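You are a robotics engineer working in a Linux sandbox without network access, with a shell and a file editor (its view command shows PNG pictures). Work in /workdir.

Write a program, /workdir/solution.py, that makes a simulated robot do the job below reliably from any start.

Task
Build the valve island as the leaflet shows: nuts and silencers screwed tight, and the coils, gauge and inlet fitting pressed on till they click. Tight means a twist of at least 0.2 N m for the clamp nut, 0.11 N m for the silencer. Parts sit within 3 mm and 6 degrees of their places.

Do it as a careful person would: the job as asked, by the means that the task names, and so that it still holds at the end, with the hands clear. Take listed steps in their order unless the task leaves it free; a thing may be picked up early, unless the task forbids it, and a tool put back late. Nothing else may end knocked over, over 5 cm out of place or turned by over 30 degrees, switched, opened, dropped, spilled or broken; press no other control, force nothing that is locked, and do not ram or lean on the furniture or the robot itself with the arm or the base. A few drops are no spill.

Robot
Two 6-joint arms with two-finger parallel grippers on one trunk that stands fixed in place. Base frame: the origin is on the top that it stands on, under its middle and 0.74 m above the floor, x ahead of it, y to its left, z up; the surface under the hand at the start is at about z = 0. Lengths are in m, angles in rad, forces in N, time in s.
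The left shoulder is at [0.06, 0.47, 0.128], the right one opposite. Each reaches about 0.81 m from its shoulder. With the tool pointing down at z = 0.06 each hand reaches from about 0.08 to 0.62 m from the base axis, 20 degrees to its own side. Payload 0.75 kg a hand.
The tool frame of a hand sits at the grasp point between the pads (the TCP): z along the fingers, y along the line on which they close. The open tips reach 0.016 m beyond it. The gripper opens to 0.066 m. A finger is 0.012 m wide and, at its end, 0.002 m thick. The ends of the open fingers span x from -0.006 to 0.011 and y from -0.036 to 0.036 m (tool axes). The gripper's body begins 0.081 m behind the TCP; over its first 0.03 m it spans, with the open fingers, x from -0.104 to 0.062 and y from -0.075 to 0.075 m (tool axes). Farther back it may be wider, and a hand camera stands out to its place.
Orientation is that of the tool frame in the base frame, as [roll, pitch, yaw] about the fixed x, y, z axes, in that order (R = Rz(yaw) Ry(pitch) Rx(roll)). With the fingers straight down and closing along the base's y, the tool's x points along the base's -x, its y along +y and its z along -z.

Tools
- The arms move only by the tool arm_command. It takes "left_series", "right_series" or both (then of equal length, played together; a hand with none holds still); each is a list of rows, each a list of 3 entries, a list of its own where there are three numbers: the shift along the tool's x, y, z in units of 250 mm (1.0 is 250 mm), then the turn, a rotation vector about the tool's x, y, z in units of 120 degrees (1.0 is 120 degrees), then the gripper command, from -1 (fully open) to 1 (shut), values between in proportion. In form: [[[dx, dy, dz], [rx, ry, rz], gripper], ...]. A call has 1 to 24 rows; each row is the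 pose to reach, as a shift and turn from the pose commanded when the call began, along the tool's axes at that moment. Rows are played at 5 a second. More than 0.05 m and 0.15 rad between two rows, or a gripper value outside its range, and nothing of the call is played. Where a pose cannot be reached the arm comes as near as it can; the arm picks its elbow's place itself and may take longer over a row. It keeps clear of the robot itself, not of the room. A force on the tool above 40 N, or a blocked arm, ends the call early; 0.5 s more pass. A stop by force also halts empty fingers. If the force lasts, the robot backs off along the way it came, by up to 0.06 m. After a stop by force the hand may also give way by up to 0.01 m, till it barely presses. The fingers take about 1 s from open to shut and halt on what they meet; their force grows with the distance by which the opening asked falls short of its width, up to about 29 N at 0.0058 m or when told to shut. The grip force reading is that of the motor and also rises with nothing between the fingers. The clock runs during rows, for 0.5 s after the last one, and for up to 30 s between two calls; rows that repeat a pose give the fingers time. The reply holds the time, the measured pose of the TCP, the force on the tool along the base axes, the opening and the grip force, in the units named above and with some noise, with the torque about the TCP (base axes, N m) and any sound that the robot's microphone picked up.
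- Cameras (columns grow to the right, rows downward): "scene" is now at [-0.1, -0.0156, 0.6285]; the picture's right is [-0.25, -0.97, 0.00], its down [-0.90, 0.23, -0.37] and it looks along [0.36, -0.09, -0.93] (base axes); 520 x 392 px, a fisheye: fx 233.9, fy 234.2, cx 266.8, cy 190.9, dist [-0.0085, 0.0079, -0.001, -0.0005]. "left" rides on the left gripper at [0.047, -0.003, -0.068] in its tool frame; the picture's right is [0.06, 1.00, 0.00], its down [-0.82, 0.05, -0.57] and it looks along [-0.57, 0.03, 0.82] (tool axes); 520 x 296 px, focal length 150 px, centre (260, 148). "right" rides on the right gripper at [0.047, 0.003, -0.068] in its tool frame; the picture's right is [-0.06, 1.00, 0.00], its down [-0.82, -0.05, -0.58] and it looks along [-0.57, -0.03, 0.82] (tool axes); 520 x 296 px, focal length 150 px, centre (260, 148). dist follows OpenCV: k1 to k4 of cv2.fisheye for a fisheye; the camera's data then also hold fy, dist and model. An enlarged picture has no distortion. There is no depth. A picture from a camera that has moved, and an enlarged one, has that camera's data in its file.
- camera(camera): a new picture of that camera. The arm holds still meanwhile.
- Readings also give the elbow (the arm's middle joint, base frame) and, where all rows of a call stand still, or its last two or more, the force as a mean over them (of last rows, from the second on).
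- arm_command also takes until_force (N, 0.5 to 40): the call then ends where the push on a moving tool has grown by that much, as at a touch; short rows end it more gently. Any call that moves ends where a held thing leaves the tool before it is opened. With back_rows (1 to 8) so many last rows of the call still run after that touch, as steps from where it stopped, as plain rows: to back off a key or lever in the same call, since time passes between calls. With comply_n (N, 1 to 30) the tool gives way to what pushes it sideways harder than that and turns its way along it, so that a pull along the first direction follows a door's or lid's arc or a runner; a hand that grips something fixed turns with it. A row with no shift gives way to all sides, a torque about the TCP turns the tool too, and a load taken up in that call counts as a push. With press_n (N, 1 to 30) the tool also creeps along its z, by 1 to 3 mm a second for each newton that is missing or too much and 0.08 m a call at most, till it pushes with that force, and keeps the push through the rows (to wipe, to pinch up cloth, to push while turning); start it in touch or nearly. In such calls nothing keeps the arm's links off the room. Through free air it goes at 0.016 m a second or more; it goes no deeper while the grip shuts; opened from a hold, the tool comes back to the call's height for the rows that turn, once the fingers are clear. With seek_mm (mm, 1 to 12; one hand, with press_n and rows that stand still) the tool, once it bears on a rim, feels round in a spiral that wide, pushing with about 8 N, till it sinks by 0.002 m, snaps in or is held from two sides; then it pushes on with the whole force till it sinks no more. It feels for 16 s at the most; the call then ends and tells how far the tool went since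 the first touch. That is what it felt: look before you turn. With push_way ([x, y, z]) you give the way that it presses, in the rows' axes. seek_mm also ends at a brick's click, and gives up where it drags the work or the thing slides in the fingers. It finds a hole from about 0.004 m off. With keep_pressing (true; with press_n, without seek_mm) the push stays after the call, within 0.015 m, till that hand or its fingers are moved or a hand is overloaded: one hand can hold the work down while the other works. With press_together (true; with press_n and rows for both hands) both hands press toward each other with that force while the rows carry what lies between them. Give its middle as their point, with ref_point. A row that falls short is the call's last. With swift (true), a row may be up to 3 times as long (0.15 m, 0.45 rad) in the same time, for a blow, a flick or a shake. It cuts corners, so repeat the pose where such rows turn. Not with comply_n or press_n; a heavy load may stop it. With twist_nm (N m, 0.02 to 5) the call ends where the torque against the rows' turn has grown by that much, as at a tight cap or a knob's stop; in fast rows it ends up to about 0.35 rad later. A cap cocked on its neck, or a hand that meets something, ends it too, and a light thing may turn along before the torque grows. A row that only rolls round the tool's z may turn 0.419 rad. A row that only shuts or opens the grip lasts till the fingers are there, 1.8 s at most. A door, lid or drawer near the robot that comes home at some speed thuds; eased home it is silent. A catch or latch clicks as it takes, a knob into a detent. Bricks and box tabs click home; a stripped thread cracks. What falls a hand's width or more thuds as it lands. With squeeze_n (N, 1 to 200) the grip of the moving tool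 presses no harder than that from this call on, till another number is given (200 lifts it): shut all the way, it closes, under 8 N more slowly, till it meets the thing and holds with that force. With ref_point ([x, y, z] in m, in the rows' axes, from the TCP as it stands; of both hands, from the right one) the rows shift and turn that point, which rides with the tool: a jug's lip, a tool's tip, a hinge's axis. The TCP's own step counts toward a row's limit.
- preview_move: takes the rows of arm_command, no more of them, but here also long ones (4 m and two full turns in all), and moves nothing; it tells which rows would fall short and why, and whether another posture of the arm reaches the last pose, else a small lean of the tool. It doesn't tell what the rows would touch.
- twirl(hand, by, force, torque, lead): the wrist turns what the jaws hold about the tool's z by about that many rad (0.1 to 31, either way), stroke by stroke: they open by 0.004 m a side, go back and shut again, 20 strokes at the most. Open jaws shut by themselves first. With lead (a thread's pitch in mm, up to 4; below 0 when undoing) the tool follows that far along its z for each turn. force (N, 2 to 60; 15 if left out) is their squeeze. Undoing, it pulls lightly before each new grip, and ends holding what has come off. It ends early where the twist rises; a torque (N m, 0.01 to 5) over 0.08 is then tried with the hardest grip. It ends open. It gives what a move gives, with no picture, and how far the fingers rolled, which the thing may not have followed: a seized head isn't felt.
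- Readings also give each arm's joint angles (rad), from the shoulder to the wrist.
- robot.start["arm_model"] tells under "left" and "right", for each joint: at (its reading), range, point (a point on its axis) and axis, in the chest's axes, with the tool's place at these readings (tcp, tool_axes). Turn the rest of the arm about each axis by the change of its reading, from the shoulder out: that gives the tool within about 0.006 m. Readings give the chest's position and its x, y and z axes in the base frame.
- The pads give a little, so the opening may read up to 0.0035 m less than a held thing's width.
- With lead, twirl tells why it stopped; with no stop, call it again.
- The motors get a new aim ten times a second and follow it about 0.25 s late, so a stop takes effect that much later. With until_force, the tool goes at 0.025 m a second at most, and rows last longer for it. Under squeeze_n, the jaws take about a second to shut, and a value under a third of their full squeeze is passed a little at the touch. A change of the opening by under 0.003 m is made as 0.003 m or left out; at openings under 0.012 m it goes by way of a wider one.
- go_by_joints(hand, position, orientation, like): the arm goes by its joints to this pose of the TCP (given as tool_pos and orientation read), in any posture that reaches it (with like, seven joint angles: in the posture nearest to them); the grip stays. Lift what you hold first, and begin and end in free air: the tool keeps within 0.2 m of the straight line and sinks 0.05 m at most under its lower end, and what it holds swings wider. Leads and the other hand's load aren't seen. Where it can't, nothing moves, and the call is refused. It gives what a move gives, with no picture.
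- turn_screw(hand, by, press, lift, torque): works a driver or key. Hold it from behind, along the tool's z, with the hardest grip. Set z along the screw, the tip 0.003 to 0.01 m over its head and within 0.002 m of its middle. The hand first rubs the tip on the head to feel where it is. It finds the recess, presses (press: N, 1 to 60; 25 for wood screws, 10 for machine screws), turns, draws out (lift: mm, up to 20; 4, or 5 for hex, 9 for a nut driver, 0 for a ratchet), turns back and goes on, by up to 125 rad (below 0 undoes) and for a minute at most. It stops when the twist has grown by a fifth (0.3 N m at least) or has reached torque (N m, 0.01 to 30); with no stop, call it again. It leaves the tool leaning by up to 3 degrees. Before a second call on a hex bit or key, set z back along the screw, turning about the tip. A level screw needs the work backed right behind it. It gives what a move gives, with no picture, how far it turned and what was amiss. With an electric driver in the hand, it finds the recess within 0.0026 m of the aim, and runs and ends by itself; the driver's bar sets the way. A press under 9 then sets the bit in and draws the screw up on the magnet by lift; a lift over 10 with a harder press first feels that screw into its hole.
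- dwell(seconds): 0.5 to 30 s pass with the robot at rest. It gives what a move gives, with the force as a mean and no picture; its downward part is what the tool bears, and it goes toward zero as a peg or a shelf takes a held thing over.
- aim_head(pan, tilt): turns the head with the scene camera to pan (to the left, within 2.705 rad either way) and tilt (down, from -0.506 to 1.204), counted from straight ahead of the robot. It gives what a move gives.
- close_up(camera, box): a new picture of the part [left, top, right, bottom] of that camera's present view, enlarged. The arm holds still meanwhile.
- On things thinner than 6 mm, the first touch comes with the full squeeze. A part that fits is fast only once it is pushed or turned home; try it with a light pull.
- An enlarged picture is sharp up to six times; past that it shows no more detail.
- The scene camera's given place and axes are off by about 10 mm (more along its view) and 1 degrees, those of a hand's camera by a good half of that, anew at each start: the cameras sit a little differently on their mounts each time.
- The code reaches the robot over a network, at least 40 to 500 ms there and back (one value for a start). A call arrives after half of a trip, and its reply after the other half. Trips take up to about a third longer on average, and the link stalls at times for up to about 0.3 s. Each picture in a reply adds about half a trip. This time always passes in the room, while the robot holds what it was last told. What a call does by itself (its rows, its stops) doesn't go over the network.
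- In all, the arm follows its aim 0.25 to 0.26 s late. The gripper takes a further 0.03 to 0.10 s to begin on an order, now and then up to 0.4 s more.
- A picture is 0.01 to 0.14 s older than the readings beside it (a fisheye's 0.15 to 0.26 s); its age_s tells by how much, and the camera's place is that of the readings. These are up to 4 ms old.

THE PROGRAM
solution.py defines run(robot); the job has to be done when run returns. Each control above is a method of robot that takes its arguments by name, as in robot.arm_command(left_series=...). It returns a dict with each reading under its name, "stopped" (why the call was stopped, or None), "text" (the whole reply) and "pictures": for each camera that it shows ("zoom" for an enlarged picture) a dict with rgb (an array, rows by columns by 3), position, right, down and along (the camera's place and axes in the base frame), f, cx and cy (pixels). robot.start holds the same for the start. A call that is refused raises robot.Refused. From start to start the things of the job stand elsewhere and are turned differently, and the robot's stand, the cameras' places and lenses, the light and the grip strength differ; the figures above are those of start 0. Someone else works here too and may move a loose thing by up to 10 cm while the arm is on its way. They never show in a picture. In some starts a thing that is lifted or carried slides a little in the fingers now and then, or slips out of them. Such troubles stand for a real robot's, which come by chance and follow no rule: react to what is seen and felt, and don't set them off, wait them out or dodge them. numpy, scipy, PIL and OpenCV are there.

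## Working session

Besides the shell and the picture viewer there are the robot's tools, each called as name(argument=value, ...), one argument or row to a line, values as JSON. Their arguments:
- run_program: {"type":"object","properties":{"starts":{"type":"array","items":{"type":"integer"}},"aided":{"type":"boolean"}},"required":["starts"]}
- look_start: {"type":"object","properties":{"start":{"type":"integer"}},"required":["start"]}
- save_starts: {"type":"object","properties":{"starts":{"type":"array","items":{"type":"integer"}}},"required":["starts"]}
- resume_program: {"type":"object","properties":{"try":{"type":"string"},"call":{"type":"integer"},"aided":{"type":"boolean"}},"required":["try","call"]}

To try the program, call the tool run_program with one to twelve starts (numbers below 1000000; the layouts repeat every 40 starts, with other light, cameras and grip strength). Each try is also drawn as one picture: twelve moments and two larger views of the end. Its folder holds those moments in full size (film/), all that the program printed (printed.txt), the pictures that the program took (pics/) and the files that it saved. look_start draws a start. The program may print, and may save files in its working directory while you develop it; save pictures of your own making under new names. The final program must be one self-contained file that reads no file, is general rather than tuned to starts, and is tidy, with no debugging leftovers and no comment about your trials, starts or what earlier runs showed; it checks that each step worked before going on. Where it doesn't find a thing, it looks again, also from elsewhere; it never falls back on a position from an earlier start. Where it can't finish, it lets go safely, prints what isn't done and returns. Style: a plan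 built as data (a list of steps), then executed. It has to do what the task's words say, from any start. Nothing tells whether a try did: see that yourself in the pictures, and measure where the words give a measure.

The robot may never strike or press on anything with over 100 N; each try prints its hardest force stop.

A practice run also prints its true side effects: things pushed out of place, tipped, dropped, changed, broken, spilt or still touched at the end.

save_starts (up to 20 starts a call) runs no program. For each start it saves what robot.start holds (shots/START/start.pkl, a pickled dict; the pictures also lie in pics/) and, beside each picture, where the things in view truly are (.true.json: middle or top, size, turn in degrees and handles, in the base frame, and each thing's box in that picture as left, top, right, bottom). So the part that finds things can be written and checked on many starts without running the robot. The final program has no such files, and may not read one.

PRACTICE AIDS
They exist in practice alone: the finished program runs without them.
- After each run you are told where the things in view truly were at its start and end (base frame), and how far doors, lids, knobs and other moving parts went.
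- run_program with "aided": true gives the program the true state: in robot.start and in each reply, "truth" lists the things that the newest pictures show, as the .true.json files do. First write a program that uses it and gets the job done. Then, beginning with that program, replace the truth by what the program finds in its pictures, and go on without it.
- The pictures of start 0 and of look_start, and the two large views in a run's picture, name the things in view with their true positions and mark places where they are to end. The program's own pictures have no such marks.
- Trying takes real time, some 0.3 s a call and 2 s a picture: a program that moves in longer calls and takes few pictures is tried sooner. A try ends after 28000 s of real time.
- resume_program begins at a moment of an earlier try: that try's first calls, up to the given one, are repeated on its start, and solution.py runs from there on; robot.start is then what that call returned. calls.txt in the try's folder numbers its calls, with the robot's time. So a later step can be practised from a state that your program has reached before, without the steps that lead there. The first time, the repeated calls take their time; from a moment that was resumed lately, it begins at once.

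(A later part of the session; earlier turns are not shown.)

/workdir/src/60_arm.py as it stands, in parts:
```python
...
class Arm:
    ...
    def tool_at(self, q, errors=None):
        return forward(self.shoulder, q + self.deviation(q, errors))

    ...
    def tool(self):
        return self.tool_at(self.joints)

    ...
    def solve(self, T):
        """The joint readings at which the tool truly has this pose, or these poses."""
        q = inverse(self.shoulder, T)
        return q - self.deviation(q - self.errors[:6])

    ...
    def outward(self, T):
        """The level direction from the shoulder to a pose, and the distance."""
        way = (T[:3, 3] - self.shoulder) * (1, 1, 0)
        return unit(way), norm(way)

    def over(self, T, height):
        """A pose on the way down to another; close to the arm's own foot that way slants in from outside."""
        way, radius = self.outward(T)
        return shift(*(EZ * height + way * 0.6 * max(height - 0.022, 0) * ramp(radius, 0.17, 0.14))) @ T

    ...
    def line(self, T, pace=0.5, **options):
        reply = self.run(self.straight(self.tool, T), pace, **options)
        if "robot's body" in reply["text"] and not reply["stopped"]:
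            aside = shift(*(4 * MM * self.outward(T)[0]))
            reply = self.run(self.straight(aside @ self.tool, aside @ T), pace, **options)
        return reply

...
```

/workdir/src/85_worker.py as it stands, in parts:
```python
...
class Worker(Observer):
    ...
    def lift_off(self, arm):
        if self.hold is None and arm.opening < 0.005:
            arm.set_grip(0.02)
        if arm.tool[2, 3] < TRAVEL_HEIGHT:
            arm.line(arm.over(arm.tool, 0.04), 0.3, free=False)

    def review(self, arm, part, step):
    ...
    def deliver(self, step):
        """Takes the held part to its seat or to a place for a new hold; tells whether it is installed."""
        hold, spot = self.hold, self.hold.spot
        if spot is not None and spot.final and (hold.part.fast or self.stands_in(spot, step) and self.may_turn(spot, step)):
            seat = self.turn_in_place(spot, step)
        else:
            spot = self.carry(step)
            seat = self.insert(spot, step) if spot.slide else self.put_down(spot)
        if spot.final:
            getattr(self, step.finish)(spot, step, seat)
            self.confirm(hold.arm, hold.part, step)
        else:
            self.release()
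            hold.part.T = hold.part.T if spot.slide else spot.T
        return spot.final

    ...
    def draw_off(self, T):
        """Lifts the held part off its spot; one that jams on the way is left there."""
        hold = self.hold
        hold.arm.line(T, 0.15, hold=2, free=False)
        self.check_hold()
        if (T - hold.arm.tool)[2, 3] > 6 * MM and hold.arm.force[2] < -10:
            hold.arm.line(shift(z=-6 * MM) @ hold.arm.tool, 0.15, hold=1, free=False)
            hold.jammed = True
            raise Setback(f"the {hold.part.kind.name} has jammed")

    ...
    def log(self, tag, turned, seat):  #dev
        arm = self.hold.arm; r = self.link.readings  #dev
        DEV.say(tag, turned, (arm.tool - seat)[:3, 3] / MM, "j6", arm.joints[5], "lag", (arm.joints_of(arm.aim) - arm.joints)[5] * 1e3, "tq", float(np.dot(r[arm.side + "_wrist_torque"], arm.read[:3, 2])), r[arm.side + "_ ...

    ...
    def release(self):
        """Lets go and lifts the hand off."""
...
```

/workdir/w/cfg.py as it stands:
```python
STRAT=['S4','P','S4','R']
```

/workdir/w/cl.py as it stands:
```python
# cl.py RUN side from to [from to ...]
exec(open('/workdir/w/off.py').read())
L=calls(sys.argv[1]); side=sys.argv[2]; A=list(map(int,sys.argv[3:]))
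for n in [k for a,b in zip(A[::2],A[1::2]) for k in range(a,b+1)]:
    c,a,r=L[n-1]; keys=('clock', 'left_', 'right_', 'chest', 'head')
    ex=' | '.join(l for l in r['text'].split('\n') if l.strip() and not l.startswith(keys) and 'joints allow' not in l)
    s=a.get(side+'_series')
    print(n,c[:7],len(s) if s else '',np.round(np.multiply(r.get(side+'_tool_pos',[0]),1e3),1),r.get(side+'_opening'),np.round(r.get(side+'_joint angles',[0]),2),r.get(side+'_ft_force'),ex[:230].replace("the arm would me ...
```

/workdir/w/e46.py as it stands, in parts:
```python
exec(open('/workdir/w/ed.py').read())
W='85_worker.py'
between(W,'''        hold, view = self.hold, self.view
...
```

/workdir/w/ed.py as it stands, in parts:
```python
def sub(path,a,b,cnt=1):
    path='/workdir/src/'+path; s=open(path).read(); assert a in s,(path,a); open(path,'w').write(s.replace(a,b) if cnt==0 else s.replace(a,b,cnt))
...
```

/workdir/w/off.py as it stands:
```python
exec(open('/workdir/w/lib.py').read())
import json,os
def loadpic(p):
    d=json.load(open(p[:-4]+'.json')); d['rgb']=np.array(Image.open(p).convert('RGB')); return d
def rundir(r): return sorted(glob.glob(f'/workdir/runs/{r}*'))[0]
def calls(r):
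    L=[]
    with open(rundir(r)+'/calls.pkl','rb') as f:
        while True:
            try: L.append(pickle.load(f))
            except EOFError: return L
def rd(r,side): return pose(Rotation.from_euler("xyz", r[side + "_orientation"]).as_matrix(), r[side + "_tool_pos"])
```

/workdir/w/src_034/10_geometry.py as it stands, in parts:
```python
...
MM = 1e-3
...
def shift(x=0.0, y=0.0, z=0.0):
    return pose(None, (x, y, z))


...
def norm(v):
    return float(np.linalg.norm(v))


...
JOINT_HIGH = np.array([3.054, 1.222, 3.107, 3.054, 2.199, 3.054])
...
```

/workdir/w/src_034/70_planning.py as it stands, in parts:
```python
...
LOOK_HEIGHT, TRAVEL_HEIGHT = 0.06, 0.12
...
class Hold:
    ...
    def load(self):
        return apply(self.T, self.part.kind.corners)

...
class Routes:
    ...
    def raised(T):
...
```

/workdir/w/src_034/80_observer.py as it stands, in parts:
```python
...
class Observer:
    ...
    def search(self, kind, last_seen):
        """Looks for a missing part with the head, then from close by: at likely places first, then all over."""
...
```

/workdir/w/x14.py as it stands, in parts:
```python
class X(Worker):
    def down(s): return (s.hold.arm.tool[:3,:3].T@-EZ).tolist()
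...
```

```bash
cd /workdir; cat src/70_planning.py
```

```text
# ---------------------------------------------------------------- choosing holds and ways

LOOK_HEIGHT, TRAVEL_HEIGHT = 0.06, 0.12
REGRASP_COST = 6.0
DRAG_LENGTH, DRAG_OPENING = 0.04, 0.006
FINGERTIPS, PAD_MIDDLE = np.array([3.7, 0, 15.6]) * MM, 2.5 * MM
MOST_SLANT = {"lay": 38 * DEG, "press": 12 * DEG, "screw": 5 * DEG, None: np.pi}
HAND_CAMERA = pose(np.c_[EY, (-0.82, 0, -0.57), (-0.57, 0, 0.82)], (0.047, 0, -0.068))
TO_CAMERA = unit(HAND_CAMERA[:3, 3] - EZ * 0.012)       # from between the fingertips
LANDMARKS = cuboid(np.linspace(-0.155, 0.155, 17), (-0.034, 0, 0.034), (0,))
FALLS = np.array([3, 9, 16]) * MM       # how far a part that sits badly in the hand may be let fall
FOOT_STEPS = ((0.112, 0.06), (0.1, 0.09), (0.08, 0.12), (0.06, 0.15), (0.03, 0.3))    # radius and height round a shoulder
HAND_POINTS = np.vstack([hand_corners(0.05), cuboid((-25, 28), (-50, -25, 0, 25, 50), (-78, -104)) * MM])


class Grasps:
    """All tool poses, in the frame of a part, in which the hand can hold it."""

    def __init__(self, kind):
        rows = []
        for point, axis, width, depth, cost, slants in kind.holds:
            zero = -EZ if abs(axis[2]) < 0.5 else EX
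            for y, angle in itertools.product((axis, -axis), slants):
                z = rot(axis * angle) @ zero
                R = np.c_[np.cross(y, z), y, z]
                T = pose(R, point - R @ (0.003 * (z[2] > -0.99), 0, depth))
                if distance_to(PALM_SOLIDS, apply(inv(T), kind.corners)).min() > 0.005:
                    rows.append((T, width, cost))
        self.T, self.width, self.cost = (np.array(column) for column in zip(*rows))

    def turned(self, U):
        other = copy.copy(self)
        other.T = U @ self.T
        return other

    def plus(self, hold):
        """These grasps and the present hold, which comes once for each fall."""
        other = copy.copy(self)
        other.T = np.concatenate([self.T, [inv(hold.T) @ shift(z=-fall) for fall in FALLS]])
        other.width, other.cost = np.r_[self.width, [hold.width] * len(FALLS)], np.r_[self.cost, (FALLS / FALLS[0] - 1) ** 2]
        return other

    @property
    def slant(self):
        return np.arccos(np.clip(-self.T[:, 2, 2], -1, 1))


GRASPS = {kind: Grasps(kind) for kind in KINDS.values()}


@dataclass(eq=False)
class Spot:
    """A pose for a part, on the bench or, where it slides into place, on the manifold."""
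    T: np.ndarray
    slide: float = 0.0
    final: bool = False
    landmarks: np.ndarray = None    # points of the manifold by which a camera finds it


@dataclass
class Hop:
    """One pick and place."""
    arm: Arm
    grasp: np.ndarray
    width: float
    spot: Spot
    cost: float


@dataclass
class Hold:
    """A part in a hand, with its pose in the tool's frame and the spot that it is bound for."""
    arm: Arm
    part: Part
    T: np.ndarray
    width: float
    spot: Spot
    origin: np.ndarray      # the tool's pose when it took hold

    @property
    def load(self):
        return apply(self.T, self.part.kind.corners)

    @property
    def pose(self):
        return self.arm.tool @ self.T

    @property
    def kept(self):
        return abs(self.arm.opening - self.width) < 4.5 * MM


class Surroundings:
    """What a hand must keep clear of."""

    def __init__(self, bench, without=None):
        self.bench, self.without = bench, without
        self.cloud = bench.cloud(without)
        self.tree = cKDTree(self.cloud)
        self.solids = np.concatenate([moved_solids(s.solid, T) for s, T in bench.members(without)])
        self.tall = np.concatenate([bench.leaflet.solid, ROBOT.solid])

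    def finger_room(self, T, opening):
        """How much room the fingers have; their tips may come close to what is under them."""
        tips = apply(T, hand_corners(opening)[np.r_[0:4, 12:16]])
        if min(tips[:, 2].min(), distance_to(self.solids, tips).min()) < 0:
            return -1.0
        near = self.cloud[self.tree.query_ball_point(apply(T, (0, 0, -0.03)), 0.085)]
        local = apply(inv(shift(z=2.5 * MM) @ T), near)
        return distance_to(finger_solids(opening), local).min() if len(near) else 1.0

    def palm_room(self, T):
        near = self.cloud[self.tree.query_ball_point(apply(T, (0, 0, -0.13)), 0.14)]
        lowest = apply(T, hand_corners(0)[24:])[:, 2].min()
        return min(lowest, distance_to(PALM_SOLIDS, apply(inv(T), near)).min() if len(near) else 1.0)

    def arm_room(self, arm, T):
        _, _, elbow, wrist = forward(arm.shoulder, inverse(arm.shoulder, T), True)
        return distance_to(self.tall, np.linspace(wrist, elbow, 6)).min() - 0.04

    def crowding(self, arm, T, opening, lenient=False):
        """The cost of coming down to a pose with the fingers open so far."""
        own = own_room(np.array([forward(arm.shoulder, arm.solve(arm.over(T, z))) for z in (0, LOOK_HEIGHT / 2)])).min()
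        if not own > -0.015:
            return np.inf
        fingers = self.finger_room(T, min(opening, FULL_OPENING))
        if fingers < (0.3 if lenient else 1) * MM:
            return np.inf
        body = min(self.palm_room(T), self.palm_room(arm.over(T, LOOK_HEIGHT)), self.arm_room(arm, T))
        if body < (0 if lenient else 0.004) or own < 0.03 and not arm.may_descend(T, LOOK_HEIGHT, opening):
            return np.inf
        return 4 * ramp(own, 0.03, -0.008) + 1.5 * ramp(body, 0.015, 0.004) + 1.0 * ramp(fingers, 0.004, 0.001)

    def widest(self, T, width, margins):
        """The widest opening, of those with these margins (mm) to either side, for which there is room."""
        openings = [min(width + 2 * margin * MM, FULL_OPENING) for margin in margins]
        return next((o for o in openings if self.finger_room(T, o) > 2.5 * MM), openings[-1])

    def free_poses(self, kind):
        """Poses in which a part may be put down for a new hold; the first spots suit both arms."""
        flat = cKDTree(self.cloud[self.cloud[:, 2] < 0.2, :2])
        grid = cuboid(np.arange(0.09, 0.52, 0.01), np.arange(-0.36, 0.37, 0.01), (0,))
        far = np.max([np.linalg.norm((grid - shoulder)[:, :2], axis=1) for shoulder in SHOULDERS.values()], 0)
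        merit, spots = np.minimum(flat.query(grid[:, :2])[0], kind.radius + 0.04) - 0.03 * far, []
        for limit in (0.56, 0.56, 0.58, 0.58, 0.6, 0.63, 1, 1, 1):
            at = grid[(merit - (far > limit)).argmax()]
            merit[np.linalg.norm(grid - at, axis=1) < 0.05] = -1
            for down, yaw in itertools.product(kind.rests[:3], np.arange(12) * 30 * DEG):
                T = kind.resting(down, yaw, at)
                if flat.query(apply(T, kind.cloud[::5])[:, :2])[0].min() > 0.012:
                    spots.append(T)
        return spots


def own_room(T):
    """How far a hand at these poses stays from the robot's own feet and trunk."""
    points = HAND_POINTS @ T[..., :3, :3].swapaxes(-1, -2) + T[..., None, :3, 3]
    radius = np.hypot(points[..., 0] - SHOULDERS["left"][0], np.abs(points[..., 1]) - SHOULDERS["left"][1])
    feet = np.min([np.maximum(radius - width, points[..., 2] - top) for width, top in FOOT_STEPS], 0)
    trunk = np.hypot(points[..., 0] - np.minimum(0.028 - 0.39 * points[..., 2], 0.01), points[..., 1]) - 0.037
    return np.minimum(feet, trunk).min(-1)


def blindness(T, spot):
    """For tool poses at a spot on the manifold, how poor the camera's view of that place is."""
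    local = np.einsum("nji,nmj->nmi", T[:, :3, :3], spot.landmarks - EZ * spot.slide - T[:, None, :3, 3])
    x, y, z = np.moveaxis(apply(inv(HAND_CAMERA), local), -1, 0)
    in_sight = (np.abs(x) < 1.6 * z) & (y > -0.95 * z) & (y < 0.33 * np.abs(x) - 0.15 * z)
    share = np.average(in_sight, 1, 1 / (0.04 + np.linalg.norm(spot.landmarks - spot.T[:3, 3], axis=1)) ** 2)
    slope = np.arccos(np.clip(T[:, 2, :3] @ TO_CAMERA, -1, 1))
    return 4 * ramp(slope, 0.55, 1.4) + 2.5 * ramp(share, 0.5, 0.1)


def reach_costs(arms, grasps, spot, finish=None):
    """For each arm and grasp, how awkward it is to hold the part at a spot, apart from the things around it."""
    T = spot.T @ grasps.T
    lean, roll = np.arccos(np.clip(-T[:, 2, 2], -1, 1)), np.abs(T[:, 2, 1])
    lowest = (T[:, 2, :3] @ hand_corners(0).T).min(1) + T[:, 2, 3] - roll * grasps.width / 2
    use = (lean < 62 * DEG) & (roll < 0.3) & (lowest > 0) & (grasps.slant <= MOST_SLANT[finish])
    T, lean, roll, costs = T[use], lean[use], roll[use], np.full((len(arms), len(use)), np.inf, np.float32)
    plain = 1.2 * lean ** 2 + 0.6 * lean + 3 * roll + grasps.cost[use] / 2 + (blindness(T, spot) if spot.slide else 0)
    for row, arm in zip(costs, arms):
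        row[use] = arm.effort(np.array([T, shift(z=spot.slide + 0.04) @ T])).max(0) + plain
        if finish == "screw":
            row[use] += 0.4 * np.abs(np.nan_to_num(arm.solve(T)[:, 5]) + 2)
    return costs.ravel()


class Routes:
    """The cheapest ways on to a seat for each hold; of the spots the first are seats, the rest way stations."""

    def __init__(self, costs, seats):
        self.useful = np.flatnonzero(np.isfinite(costs).any(0))
        self.seats, table = seats, costs[:, self.useful].T.copy()
        self.levels = [(table[:, :seats].min(1), table[:, :seats].argmin(1), None)]
        stations = table[:, seats:]
        for _ in range(3 if stations.size else 0):
            onward = stations + self.levels[-1][0][:, None]
            via = stations + onward.min(0) + REGRASP_COST
            self.levels.append((via.min(1), seats + via.argmin(1), onward.argmin(0)))
        self.to_go = np.full(costs.shape[1], np.inf)
        self.to_go[self.useful] = np.min([level[0] for level in self.levels], 0)

    def chain(self, hold):
        """The (spot, hold) pairs at which the part is put down and taken up again on the way."""
        row, pairs = np.searchsorted(self.useful, hold), []
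        depth = np.argmin([level[0][row] for level in self.levels])
        for _, spots, next_rows in self.levels[depth::-1]:
            spot = spots[row]
            pairs.append((spot, self.useful[row]))
            if next_rows is not None:
                row = next_rows[spot - self.seats]
                pairs.append((spot, self.useful[row]))
        return pairs


def grasps_for(part, hold):
    """The part's grasps, with those of a round part turned to suit the way it lies or is held."""
    roll = 0.0
    if part.kind.shape.rolls and hold is not None:
        closing, fingers = inv(hold.T)[:2, 1:3].T
        roll = np.arctan2(closing[1], closing[0]) + np.pi * (closing[0] * fingers[1] < closing[1] * fingers[0])
    elif part.kind.shape.rolls and abs(part.T[2, 2]) < 0.98:
        roll = np.arctan2(part.T[2, 0], -part.T[2, 1])
    grasps = GRASPS[part.kind].turned(spin(roll))
    return (grasps if hold is None else grasps.plus(hold)), roll


def plan_hop(arms, bench, part, step, banned=(), earlier=None, hold=None):
    """The first pick and place on the best way that takes a part, which may be in a hand already, to its seat."""
    (grasps, roll), around, seat = grasps_for(part, hold), Surroundings(bench, part), bench.manifold @ step.T
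    count, here, landmarks = len(grasps.T), Spot(part.T), apply(bench.manifold, LANDMARKS)
    spots = [Spot(seat @ S, step.slide * MM, True, landmarks) for S in part.kind.symmetries]
    seats, costs = len(spots), np.array([reach_costs(arms, grasps, spot, step.finish) for spot in spots])
    picks, checked, favoured = reach_costs(arms, grasps, here), set(), np.zeros(len(arms) * count, bool)
    if earlier is not None:
        alike = np.einsum("nij,ij->n", grasps.T[:, :3, :3], earlier.grasp[:3, :3]) > 2.9
        favoured = np.concatenate([alike & (arm is earlier.arm) for arm in arms])
        picks += 2.5 * ~favoured
    if hold is not None:
        present = (arms.index(hold.arm) + 1) * count - 1 - np.arange(len(FALLS))
        picks[:], picks[present] = np.inf, 0
        checked.update((None, column) for column in present)

    def surcharge(index, column):
        """What obstacles and earlier mishaps add to the cost of a hold at a spot; it is charged once."""
        if (index, column) in checked:
            return 0.0
        checked.add((index, column))
        arm, k = arms[column // count], column % count
        T = (here if index is None else spots[index]).T @ grasps.T[k]
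        opening = grasps.width[k] + (3 if index is not None and index < seats else 6) * MM
        return 5 * times_refused(banned, arm, T) + around.crowding(arm, T, opening, index is None and favoured[column])

    routes, direct = Routes(costs, seats), not part.fast
    while True:
        column = (picks + routes.to_go).argmin()
        total = picks[column] + routes.to_go[column]
        if direct and total > REGRASP_COST:
            stations = [Spot(T @ spin(-roll)) for T in around.free_poses(part.kind)]
            stations += [Spot(seat @ spin(k * 15 * DEG), step.slide * MM, False, landmarks) for k in range(24 * step.in_port)]
            spots, direct = spots + stations, False
            costs = np.vstack([costs] + [reach_costs(arms, grasps, s) + 1.5 * (s.slide == 0) for s in stations])
            routes = Routes(costs, seats)
        elif not np.isfinite(total):
            raise Setback(f"no hand can bring the {part.kind.name} to its place")
        elif (None, column) not in checked:
            picks[column] += surcharge(None, column)
        else:
            chain = routes.chain(column)
            extras = [surcharge(*pair) for pair in chain]
            if sum(extras) < 0.3:
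                arm, k = divmod(column, count)
                DEV.say("hop", part.kind.name, arms[arm].side, "cost", total, "legs", len(chain) // 2 + 1, "slant", grasps.slant[k] / DEG, "checked", len(checked), DEV.mmdeg(part.T), "->", DEV.mmdeg(spots[chain[0][0]].T))  #dev
                return Hop(arms[arm], grasps.T[k], grasps.width[k], spots[chain[0][0]], total)
            for pair, extra in zip(chain, extras):
                costs[pair] += extra
            routes = Routes(costs, seats)


def drag_holds(part):
    """Tool poses, openings and costs for dragging a part: pinched as it lies, or with the fingertips on its top."""
    body, rows = apply(part.T, part.kind.cloud), []
    spread, floor = (body - part.middle) * (1, 1, 0), body[:, 2].min()
    length = np.linalg.eigh(spread.T @ spread)[1][:, -1]
    for share, yaw, lean in itertools.product((0, 0.55, -0.55), np.arange(24) * 15 * DEG, (0, 0.3, -0.3, 0.6, -0.6, 0.85, -0.85)):
        offset, R, cost = length * share * (spread @ length).max(), pointing_down(yaw, lean), 4 * abs(share) + lean ** 2
        tip = R @ (FINGERTIPS - EX * 5.2 * MM * np.sign(np.round(R[2, 0], 3)))
        top = np.r_[(part.middle + offset)[:2], body[np.linalg.norm(spread - offset, axis=1) < 5 * MM, 2].max(initial=0)]
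        rows.append((pose(R, top + EZ * MM - tip), DRAG_OPENING, cost + 2 + 80 * top[2]))
        depth = max(top[2] - 0.018, floor + 2 * MM)
        across = (body - top)[(np.abs((body - top) @ np.cross(R[:, 1], EZ)) < 0.015) & (body[:, 2] > depth - 2 * MM)] @ R[:, 1]
        if len(across) and np.ptp(across) < 0.045:
            place = top + R[:, 1] * (across.min() + across.max()) / 2 - R @ (PAD_MIDDLE, 0, 0.011)
            place[2] = depth - tip[2]
            rows.append((pose(R, place), np.ptp(across) + 0.008, cost + 40 * np.ptp(across)))
    return (np.array(column) for column in zip(*rows))


def plan_drag(arms, bench, part, banned):
    """An arm, the pose and opening with which it takes hold of a part, and a way along which it drags it into the open."""
    around, all_things, body = Surroundings(bench, part), Surroundings(bench), apply(part.T, part.kind.cloud[::3])
    (poses, openings, plain), options = drag_holds(part), []
    for way in DRAG_LENGTH * circle(24):
        room = [around.tree.query(body + way * share)[0].min() for share in (0, 0.15, 0.4, 0.7, 1)]
        ends = shift(*way) @ poses
        for arm in arms if min(room) > min(room[0], 4 * MM) - MM else []:
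            costs = plain + 4 * ramp(room[-1], 0.035, 0) + 4 * ramp(own_room(ends), 0.06, 0)
            costs += arm.effort(np.array([poses, shift(z=LOOK_HEIGHT) @ poses, ends])).max(0)
            options += [(costs[k], arm, k, way) for k in np.flatnonzero(np.isfinite(costs))]

    @functools.cache
    def surcharge(arm, k):
        return all_things.crowding(arm, poses[k], openings[k]) + 5 * times_refused(banned, arm, poses[k])

    best, choice = np.inf, None
    for cost, arm, k, way in sorted(options, key=lambda option: option[0]):
        if cost < best and cost + surcharge(arm, k) < best - 0.5:
            total = cost + surcharge(arm, k) + max(around.crowding(arm, shift(*(way * share)) @ poses[k], openings[k]) for share in (0.5, 1))
            if total < best:
                best, choice = total, (arm, poses[k], openings[k], way)
    DEV.say("drag", part.kind.name, best, choice and (choice[0].side, DEV.mmdeg(choice[1]), choice[2] / MM, choice[3] / MM))  #dev
    return choice


def times_refused(banned, arm, T):
    return sum(who is arm and norm((T - U)[:3, 3]) < 0.02 and gap(T, U)[1] < 20 * DEG for who, U in banned)


def safe_way(arm, bench, goal, load):
    """Joint readings that lead up, across and down to a pose; load holds points that ride with the tool."""
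    points = np.vstack([hand_corners(FULL_OPENING), load])

    def raised(T):
        T = shift(z=max(0.0, TRAVEL_HEIGHT - apply(T, points)[:, 2].min())) @ T
        for _ in range(25):
            outward, radius = arm.outward(T)
            if radius < 0.165:
                T = shift(*((0.17 - radius) * outward)) @ T
            elif np.isnan(arm.solve(T)).any() or arm.solve(T)[2] < 0.45:
                T = pose(rot(np.cross(outward, EZ) * 3 * DEG) @ T[:3, :3], T[:3, 3] + EZ * MM)
            elif distance_to(bench.leaflet.solid, apply(T, points)).min() < 0.012:
                T = shift(*(0.01 * EZ - 0.012 * outward)) @ T
            else:
                break
        return T

    start = arm.tool
    if norm((start - goal)[:2, 3]) < 0.015 and gap(start, goal)[1] < 12 * DEG:
        return arm.straight(start, goal)
    up, down = raised(start), raised(goal)
    a, b = arm.solve(up), arm.solve(down)
    count = int(max(np.abs(b - a).max() / 0.3, gap(up, down)[0] / 0.085)) + 1
    across = [arm.solve(raised(arm.tool_at(a + (b - a) * k / count))) for k in range(1, count + 1)]
    if np.isnan(across).any():
        raise Setback(f"there is no way there for the {arm.side} arm")
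    return arm.straight(start, up) + across + (arm.straight(down, goal) if gap(down, goal)[0] > MM else [])
```

```bash
cd /workdir; grep -n "JOINT_LOW\|JOINT_HIGH" src/10* src/20*; python3 - <<'EOF'
import re,glob,pickle,collections
C=collections.Counter()
def calls(r):
    L=[]
    with open(r+'/calls.pkl','rb') as f:
        while True:
            try: L.append(pickle.load(f))
            except EOFError: return L
for r in sorted(glob.glob('/workdir/runs/034*')+glob.glob('/workdir/runs/029*')):
    for n,(c,a,rep) in enumerate(calls(r),1):
        if c=='arm_command' and 'out of reach' in rep['text']:
            m=re.search(r'(left|right) hand out of reach.*?\(row \d+: (.*?)(?: \(1 is|; short)',rep['text']); side=m[1]
            C[m[2]]+=1
            if 'joint' in m[2] and C[r]<3: C[r]+=1; print(r[-7:],n,m[2],rep[side+'_joint angles'])
print({k:v for k,v in C.items() if 'runs' not in k})
import pickle
s=pickle.load(open(glob.glob('/workdir/shots/*/start.pkl')[0],'rb')); print([j['range'] for j in s['arm_model']['right']['joints']] if isinstance(s['arm_model']['right'],dict) and 'joints' in s['arm_model']['right'] else s['arm_model']['right'])
EOF
python3 w/cl.py 034_start68 right 160 165 176 177 | cut -c1-260;  python3 w/cl.py 034_start35 left 907 915 | cut -c1-260
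```

```text
src/10_geometry.py:93:JOINT_LOW = np.array([-3.054, -1.815, 0.035, -3.054, -1.833, -3.054])
src/10_geometry.py:94:JOINT_HIGH = np.array([3.054, 1.222, 3.107, 3.054, 2.199, 3.054])
start19 1408 joint 6 at its end [1.175, 0.358, 0.0, 1.677, -0.037, 1.117, 3.053]
start27 144 joint 5 at its end [0.756, 0.721, 0.0, 0.682, -0.056, 2.187, -0.084]
start28 171 joint 5 at its end [0.421, 0.777, 0.0, 0.682, -0.113, 2.194, -0.099]
start28 178 joint 5 at its end [0.45, 0.902, 0.0, 0.625, -0.124, 2.185, -0.117]
start67 130 joint 5 at its end [0.792, 0.771, 0.0, 0.637, -0.066, 2.196, -0.101]
start67 131 joint 5 at its end [0.829, 0.817, 0.0, 0.606, -0.066, 2.196, -0.101]
start68 152 joint 5 at its end [0.445, 0.824, 0.0, 0.663, -0.117, 2.19, -0.098]
start68 161 joint 5 at its end [0.45, 0.911, 0.0, 0.607, -0.133, 2.185, -0.115]
start68 164 joint 5 at its end [0.45, 0.911, 0.0, 0.609, -0.133, 2.187, -0.115]
{'joint 6 at its end': 1, 'joint 5 at its end': 24, "the arm would meet the robot's body": 10}
{'at': [0.85451, -0.07802, 0.0, 1.29975, -0.00052, 1.93382, 0.85102], 'range': [[-3.05433, 3.05433], [-1.81514, 1.22173], [0.0, 0.0], [0.03491, 3.10669], [-3.05433, 3.05433], [-1.8326, 2.19911], [-3.05433, 3.05433]], 'point': [[0.06, -0.47, -0.048], [0.06, -0.47, 0.0], [0.06, -0.47, 0.0], [0.0836, -0.4429, 0.3038], [0.207, -0.3011, 0.3722], [0.2687, -0.2302, 0.4064], [0.2678, -0.2314, 0.3017]], 'axis': [[0.0, 0.0, 1.0], [-0.7543, 0.6565, 0.0], [0.0, 0.0, 0.0], [-0.7543, 0.6565, 0.0], [0.6169, 0.7088, 0.3421], [-0.7542, 0.6567, -0.0005], [-0.0088, -0.0108, -0.9999]], 'slides': [False, False, False, False, False, False, False], 'tcp': [0.267, -0.2324, 0.2067], 'tool_axes': [[-1.0, -0.0025, 0.008], [-0.0026, 0.9999, -0.0108], [-0.008, -0.0108, -0.9999]]}
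160 arm_com 1 [ 488.8 -287.7   16. ] 0.0168 [ 0.45  0.96  0.    0.85 -0.12  1.9  -0.09] [-11.4, -5.3, 6.7] 
161 arm_com 24 [ 489.5 -286.3  113.2] 0.0 [ 0.45  0.91  0.    0.61 -0.13  2.18 -0.12] [-2.7, -0.6, -0.5] right hand out of reach, approached as far as the arm can: row 5 (row 5: joint 5 at its end (1 is at the shoulder); short by 0.008 m and 0.017 rad) | heard
162 arm_com 1 [ 489.5 -286.3  113.3] 0.03 [ 0.45  0.91  0.    0.61 -0.13  2.19 -0.12] [-9.3, -4.1, -1.9] 
163 arm_com 1 [ 489.5 -286.3  113.4] 0.0659 [ 0.45  0.91  0.    0.61 -0.13  2.19 -0.12] [-1.9, -1.4, -1.0] 
164 arm_com 9 [ 489.3 -286.4  113.1] 0.0659 [ 0.45  0.91  0.    0.61 -0.13  2.19 -0.12] [6.8, 3.7, 1.6] right hand out of reach, approached as far as the arm can: row 2 (row 2: joint 5 at its end (1 is at the shoulder); short by 0.005 m and 0.0 rad)
165 arm_com 15 [ 488.5 -286.7  113.7] 0.0659 [ 0.45  0.91  0.    0.61 -0.13  2.19 -0.12] [-3.2, -2.3, -0.5] right hand out of reach, approached as far as the arm can: row 2 (row 2: joint 5 at its end (1 is at the shoulder); short by 0.017 m and 0.0 rad)
176 arm_com 24 [ 487.6 -287.3  112.6] 0.0659 [ 0.45  0.91  0.    0.61 -0.13  2.19 -0.12] [3.8, 3.1, 0.6] right hand out of reach, approached as far as the arm can: row 2 (row 2: joint 5 at its end (1 is at the shoulder); short by 0.016 m and 0.0 rad)
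177 arm_com 24 [ 486.6 -287.6  110. ] 0.0659 [ 0.45  0.91  0.    0.62 -0.13  2.19 -0.12] [-7.3, -3.6, -1.6] right hand out of reach, approached as far as the arm can: row 2 (row 2: joint 5 at its end (1 is at the shoulder); short by 0.017 m and 0.0 rad)
907 arm_com 1 [ 35.9 201.7  30.5] 0.0575 [ 2.02  0.04  0.    2.36 -0.62  0.97 -0.87] [-1.6, 0.3, 7.5] 
908 arm_com 24 [ 29.4 114.9 159.8] 0.0575 [ 1.85  0.01  0.    1.83 -0.35  1.32 -0.27] [2.0, 4.6, -1.8] left hand out of reach, approached as far as the arm can: row 15 (row 15: BODY; short by 0.007 m and 0.087 rad)
909 arm_com 24 [ 28.6 111.9 164.5] 0.0575 [ 1.84  0.01  0.    1.81 -0.34  1.33 -0.27] [-0.5, 2.7, -3.7] left hand out of reach, approached as far as the arm can: row 2 (row 2: BODY; short by 0.01 m and 0.105 rad)
910 arm_com 24 [ 28.5 111.6 165. ] 0.0575 [ 1.84  0.01  0.    1.81 -0.34  1.33 -0.27] [1.3, 2.2, -3.2] left hand out of reach, approached as far as the arm can: row 2 (row 2: BODY; short by 0.011 m and 0.122 rad)
911 arm_com 24 [ 28.4 111.4 165.5] 0.0575 [ 1.84  0.01  0.    1.81 -0.34  1.33 -0.27] [-0.2, 2.0, -2.8] left hand out of reach, approached as far as the arm can: row 2 (row 2: BODY; short by 0.011 m and 0.122 rad)
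912 preview 8 [0.] None [0] None left hand would fall short: row 1, 2, 3, 4, 5, 6, 7, 8 (row 1: BODY; short by 0.043 m and 0.209 rad; another posture of the arm reaches the last pose)
913 preview  [0.] None [0] None every row is in reach
914 preview  [0.] None [0] None every row is in reach
915 preview 8 [0.] None [0] None left hand would fall short: row 1, 2, 3, 4, 5, 6, 7, 8 (row 1: BODY; short by 0.039 m and 0.384 rad; no clear posture reaches the last pose from here; it does with the tool turned by [-0.122, 0.192, 
```

```bash
cd /workdir; cat > w/e47.py <<'EOF'
exec(open('/workdir/w/ed.py').read())
W='85_worker.py'
sub(W,'''            hold.jammed = True
''','''            self.release()
''')
sub(W,'''        if arm.tool[2, 3] < TRAVEL_HEIGHT:
            arm.line(arm.over(arm.tool, 0.04), 0.3, free=False)
''','''        if arm.tool[2, 3] < TRAVEL_HEIGHT and self.hold is not None and self.hold.arm is arm:
            self.draw_off(arm.over(arm.tool, 0.04))
        elif arm.tool[2, 3] < TRAVEL_HEIGHT:
            arm.line(arm.over(arm.tool, 0.04), 0.3, free=False)
''')
P='70_planning.py'
sub(P,'''            outward, radius = arm.outward(T)
            if radius < 0.165:
                T = shift(*((0.17 - radius) * outward)) @ T
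            elif np.isnan(arm.solve(T)).any() or arm.solve(T)[2] < 0.45:
''','''            (outward, radius), q = arm.outward(T), arm.solve(T)
            if radius < 0.165:
                T = shift(*((0.17 - radius) * outward)) @ T
            elif norm(T[:2, 3]) < from_trunk:
                T = shift(0.015) @ T
            elif np.isnan(q).any() or q[2] < 0.45 or q[4] > JOINT_HIGH[4] - 0.08:
''')
sub(P,'    def raised(T):','    def raised(T, from_trunk=0.0):')
sub(P,'''    across = [arm.solve(raised(arm.tool_at(a + (b - a) * k / count))) for k in range(1, count + 1)]
''','''    berth = min(norm(up[:2, 3]) - MM, norm(down[:2, 3]) - MM, 0.19)
    across = [arm.solve(raised(arm.tool_at(a + (b - a) * k / count), berth)) for k in range(1, count + 1)]
''')
sub(P,'shift(z=spot.slide + 0.04) @ T])','shift(z=spot.slide + 0.04 if spot.slide else LOOK_HEIGHT) @ T])')
EOF
python3 w/e47.py; for r in 35 37 32; do grep -h "passed its limit\|hardest" runs/034_start$r/log.txt runs/034_start$r/printed.txt| cut -c1-200; done; bash w/lg.sh 034_start38 755 790 "island\|settled\|lowered" | cut -c1-170 | head; bash w/lg.sh 034_start38 1135 1171 "island\|settled\|lowered" | cut -c1-170
```

```text
[1531 2256s]    > arm_command {'until_force': 20} stopped in row 5 (right hand): the force on the tool passed its limit at 51 N (the readings are from after the stop)
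[1532 2258s]    > arm_command {'until_force': 27} stopped in row 4 (right hand): the force on the tool passed its limit at 45 N (the readings are from after the stop)
[1498 1982s]    > arm_command {'until_force': 20} heard: snap | stopped in row 5 (right hand): the force on the tool passed its limit at 57 N (the readings are from after the stop)
[2725 2454s]    > arm_command {'until_force': 20} heard: snap | stopped in row 3 (right hand): the force on the tool passed its limit at 59 N (the readings are from after the stop)
[2746 2489s]    > arm_command {'until_force': 20} stopped in row 5 (right hand): the force on the tool passed its limit at 44 N (the readings are from after the stop)
[755 1369s] hop coil right cost 23.11 legs 2 slant 60.0 checked 214 [198.65 -127.56 0.16 0.29 -0.77 45.24] -> [90. -110. -0. -0. -0. -120.]
[760 1386s] part coil 0.87 [-2.41 0.24 0.04] low 0.07
[761 1386s] neighbours 1 0.53 467.33 [-4.01 1.88 -0.01] [0.33 0.05 -0.1 ]
[761 1386s] SETBACK no hand can bring the coil to its place
[777 1390s] hop coil right cost 9.2 legs 2 slant 0.0 checked 28 [309.21 -216.19 0.24 0.06 -1.04 36.71] -> [150. -40. -0. 0. 0. 120.]
[780 1401s] part coil 0.94 [0.61 -2.92 0.05] low 0.14
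[781 1401s] neighbours 1 0.64 353.5 [-0.11 -0.42 -0.77] [-0.12 -0.46 -0.18]
[1135 1854s] held 0.79 [-0.48 0.08 0.13] [0.09 0.59 -0.34]
[1136 1854s] off [-0.67 0.58 30. -0.15 -1.09 0.13]
[1141 1862s] held 0.78 [0.13 0.01 -0.23] [0.04 -0.05 -0.41]
[1142 1862s] off [-1.51 -1.22 15.96 -0.11 0.08 0.36]
[1147 1876s] > arm_command {'press_n': 8, 'seek_mm': 4} the right tool went since the first touch: [-0.0013, 0.0003, -0.0109] | stopped in row 2 (right hand): it sank and
[1148 1878s] > arm_command {'until_force': 1} stopped in row 3 (right hand): the force on the tool changed by as much as was asked
[1148 1878s] pushed 1 [0.4, -0.2, 2.4] [230.87 -136.83 54.61]
[1148 1878s] FELT [1.3 0.39 0.39 -0.13 -0.09 -0.15]
[1150 1879s] held 0.73 [-0.02 0. 0.03] [-0.01 -0.83 -0.19]
[1151 1879s] off [-0.81 -0.02 -0.09 0.34 0.79 -0.05]
[1152 1882s] > arm_command {'until_force': 20} stopped in row 6 (right hand): the force on the tool changed by as much as was asked
[1152 1882s] pushed 20 [-1.2, -0.2, 5.3] [230.75 -134.82 48.38]
[1153 1884s] > arm_command {'until_force': 27} stopped in row 5 (right hand): the force on the tool changed by as much as was asked
[1153 1884s] pushed 27 [0.4, -2.4, 3.9] [230.64 -135.12 48.35]
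[1154 1886s] pulled 4.11 [0.6 0.6 -4.1]
[1160 1896s] > arm_command {'until_force': 20} heard: snap | stopped in row 5 (right hand): the force on the tool changed by as much as was asked
[1160 1896s] pushed 20 [-0.3, -1.0, 3.3] [231.67 -138.52 69.73]
[1164 1900s] seated inlet fitting 0.75 [-0.09 -0.08 0.47 0.12 0.02 116.87] [0.75 0.71 0.71 0.75 0.7 0.71 0.72 0.62 0.69 0.31 0.32 0.37]
[1164 1900s] RESULT inlet fitting [-0.07 -0.09 0.47 0.04 0.09 -3.13] 
[1164 1900s] saved real 1802 cpu 120
[1165 1906s] END
[1171 1906s] VERDICT gauge:?; inlet fitting:[0 0 -1] y25 t0
```

```bash
cd /workdir; python3 - <<'EOF'
import re,glob,collections
C=collections.defaultdict(collections.Counter)
for r in sorted(glob.glob('/workdir/runs/034*')+glob.glob('/workdir/runs/029*')):
    kind=None; seq=[]
    for l in open(r+'/log.txt'):
        t=l.split('] ',1)[-1].strip()
        if t.startswith('STEP') or t.startswith('END'):
            if seq: C[kind][' '.join(seq)]+=1
            kind=' '.join(t.split()[2:]); seq=[]
        if kind in('coil','gauge','inlet fitting'):
            m=re.search(r"until_force': (\d+)",t)
            if m and int(m[1])>15: seq.append(m[1]+('S' if 'snap' in t or 'click' in t else '')+('!' if 'limit' in t else ''))
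            elif 'heard: snap' in t: seq.append('early')
            if t.startswith('pulled'): seq.append('pull')
            if 'heard: pop' in t: seq.append('pop')
for k,v in C.items(): print(k,dict(v))
EOF
grep -h VERDICT runs/0{28,29,34}*/log.txt | grep -o "inlet fitting:[^;]*" | grep -v '?' | tr '\n' ' '
```

```text
coil {'20S': 77, 'early 20 27 pop pull 20S': 1, 'early 20 27 pull': 1}
gauge {'20S': 21, '20 27 pull 20S': 1, 'early 20! 27 pop pull 20S': 1, '20S pop 20 27 pull 20S 20 27 pop pull 20S 20 27 pop pull 20S 20 27 pop pull 20S': 1}
inlet fitting {'20 27 pull 20S 20 27 pull': 1, '20S': 4, '20 27 pull 20S 20 27 pop pull 20S 20 27 pop pull 20S': 2, '20 27S': 2, '20S pop 20 27S': 1, '20! 27! pull 20S': 2, '20 27 pull 20S': 8, '20S! 20! 27 pop pull 20S 20 27 pop pull 20S': 1, '20S!': 1}
inlet fitting:[ 0  0 -1] y-26 t0 inlet fitting:[ 0  0 -1] y-27 t0 inlet fitting:[ 0  0 -1] y-24 t0 inlet fitting:[ 0  0 -1] y-29 t0 inlet fitting:[ 0  0 -1] y-30 t0 inlet fitting:[ 0  0 -1] y-26 t0 inlet fitting:[ 0  0 -1] y22 t0 inlet fitting:[ 0  0 -1] y-30 t0 inlet fitting:[ 0  0 -1] y25 t0 inlet fitting:[ 0  0 -1] y-29 t0 inlet fitting:[ 0  0 -1] y28 t0 inlet fitting:[ 0  0 -1] y-29 t0 inlet fitting:[ 0  0 -1] y-29 t0 
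```

```bash
cd /workdir; for r in runs/0{28,29,34}*; do v=$(grep -h VERDICT $r/log.txt | grep -o "inlet fitting:[^;]*" | grep -v '?'); if [ -n "$v" ]; then echo "${r:5} $v :: $(grep 'RESULT inlet' $r/log.txt | sed 's/.*fitting//; s/  */ /g' | awk '{gsub(/[][]/,""); printf "%s(%s) ", $6, $11}') :: $(grep -A400 'STEP 19' $r/log.txt | grep 'gripped' | tail -1 | cut -d' ' -f4) $(grep -A400 'STEP 19' $r/log.txt | grep -c pulled)"; fi; done; grep -h 'RESULT gauge' runs/0{28,29,34}*/log.txt | sed 's/.*gauge//; s/  */ /g' | awk '{gsub(/[][]/,""); printf "%s(%s) ", $6, $11}'
```

```text
029_start19 inlet fitting:[ 0  0 -1] y-26 t0 :: -11.09() 3.27()  :: 14.0 2
029_start21 inlet fitting:[ 0  0 -1] y-27 t0 :: 22.95(y-7) -10.24(y21) 2.2(y33)  :: 13.3 3
029_start23 inlet fitting:[ 0  0 -1] y-24 t0 :: 25.1() -17.17() 5.3()  :: 14.2 3
029_start24 inlet fitting:[ 0  0 -1] y-29 t0 :: 1.74(y-149)  :: 13.6 0
029_start25 inlet fitting:[ 0  0 -1] y-30 t0 :: -3.93(y150)  :: 12.8 0
029_start30 inlet fitting:[ 0  0 -1] y-26 t0 :: 4.8(y-146)  :: 15.2 1
029_start31 inlet fitting:[ 0  0 -1] y22 t0 :: -6.1()  :: 13.5 1
034_start35 inlet fitting:[ 0  0 -1] y-30 t0 :: 0.4()  :: 13.6 1
034_start38 inlet fitting:[ 0  0 -1] y25 t0 :: -3.13()  :: 13.4 1
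034_start39 inlet fitting:[ 0  0 -1] y-29 t0 :: 1.56()  :: 13.3 1
034_start58 inlet fitting:[ 0  0 -1] y28 t0 :: -1.37(y-152)  :: 13.5 1
034_start65 inlet fitting:[ 0  0 -1] y-29 t0 :: 0.96()  :: 13.4 0
034_start68 inlet fitting:[ 0  0 -1] y-29 t0 :: 2.19(y151)  :: 12.9 0
-0.71() -0.26() 0.45() -1.19() -0.49() 0.12() -3.86() 0.22() 0.42() -0.97() 0.65() -1.61() 0.96() -0.12() -0.34() 0.18() 0.27() -0.61() -0.68() -146.99(y122) 10.68(y-79) 8.03(y-83) 5.46(y-85) 0.12(y-91) -0.47() -0.26() -0.57() -0.79(y-91) 
```

```bash
cd /workdir; ls; cat b.sh; cat build.sh; wc -l src/*; ./b.sh; python3 -m py_compile solution.py && echo ok; cat w/res.py
```

```text
__pycache__
b.sh
build.sh
pics
runs
shots
solution.py
src
start0
w
#!/bin/bash
# b.sh [RUN CALL [LAST [SKIP]]]
cd /workdir; if [ -n "$1" -a "$1" != - ]; then d=$(ls -d runs/$1* | head -1); echo "STATE='/workdir/$d/st/$2.pkl'"; else echo "STATE=None"; fi > w/cfg.py
echo "LAST=${3:-99}; SKIP='$4'.split(',')" >> w/cfg.py; ./build.sh dev w/cfg.py w/res.py; date
#!/bin/bash
# build.sh final | dev [extra files]
cd /workdir
if [ "$1" = final ]; then cat src/[1-8]*.py src/90*.py | grep -v '#dev$' > solution.py; else shift; cat src/[1-9]*.py "$@" > solution.py; fi
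python3 -m py_compile solution.py && wc -l solution.py
   130 src/10_geometry.py
   243 src/20_shapes.py
   221 src/30_parts.py
   384 src/40_vision.py
   277 src/50_bench.py
   320 src/60_arm.py
   362 src/70_planning.py
   317 src/80_observer.py
   588 src/85_worker.py
    15 src/90_run.py
    52 src/95_dev.py
  2909 total
2950 solution.py
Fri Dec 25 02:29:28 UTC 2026
ok


def work(worker):
    global MOST_TRIES
    MOST_TRIES=8; broken=False
    for k in range(getattr(DEV,'step',0),len(PLAN)):
        step=PLAN[k]
        if step.part in SKIP or broken and k<18: continue
        DEV.say("STEP",k,step.part)
        if not worker.install(step):
            print("not done:", step.part); DEV.say("FAILED",k,step.part); worker.stand_down(); broken=broken or 2<=k<=10
        DEV.step=k+1; DEV.save(worker)
        if k>=LAST: break
    worker.stand_down(); DEV.say("END"); verdict(worker)
def run(robot):
  try:
    if STATE: w=DEV.load(robot,STATE)
    else: w=Worker(robot); w.prepare(); DEV.save(w)
    work(w)
  except Exception: DEV.say("CRASH",traceback.format_exc()); print(traceback.format_exc())
def verdict(w):
    M=w.bench.manifold; whole=w.link.picture("scene"); seen={}
    for x in (-.14,-.07,0,.07,.14):
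        uv=fisheye_pixels(whole,apply(inv(w.head_correction)@M,cuboid((x-.035,x+.035),(-.035,.035),(0,.05))))
        r=w.link.call("close_up",camera="scene",box=[float(v) for v in (*uv.min(0),*uv.max(0))]); T=r.get('truth') or []
        for t in (T.get('things',[]) if isinstance(T,dict) else T): seen[(t['name'],*t['centre'])]=t
    if not seen: return
    yaw=90*round(np.arctan2(M[1,0],M[0,0])/DEG/90); R=rot(EZ*yaw*DEG); rows=[]
    for s in PLAN:
        if s.again: continue
        c=R@apply(s.T,s.kind.centre); L=[t for t in seen.values() if s.part in t['name'] and norm(np.subtract(t['centre'],c+M[:3,3]))<.025]
        rows.append((s,c,min(L,key=lambda t:norm(np.subtract(t['centre'],c+M[:3,3]))) if L else None))
    o=np.median([np.subtract(t['centre'],c) for s,c,t in rows if t],0); o[2]=.032; out=[]; worst=[0,0]
    for s,c,t in rows:
        if not t: out.append(s.part+':?'); continue
        e=(np.subtract(t['centre'],c)-o)*1e3; per=360/(1 if s.kind.dial else s.kind.turns); a=(t['yaw']-yaw-s.yaw+per/2)%per-per/2
        if s.thread: a=0
        if norm(e)>1.9 or abs(a)>3 or t['tilt']>3 and t['tilt']<177 or s.finish=='press' and s.kind.turns>4: out.append(f"{s.part}:{np.round(e).astype(int)} y{a:.0f} t{t['tilt']}")
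    DEV.say("VERDICT",'; '.join(out))
```

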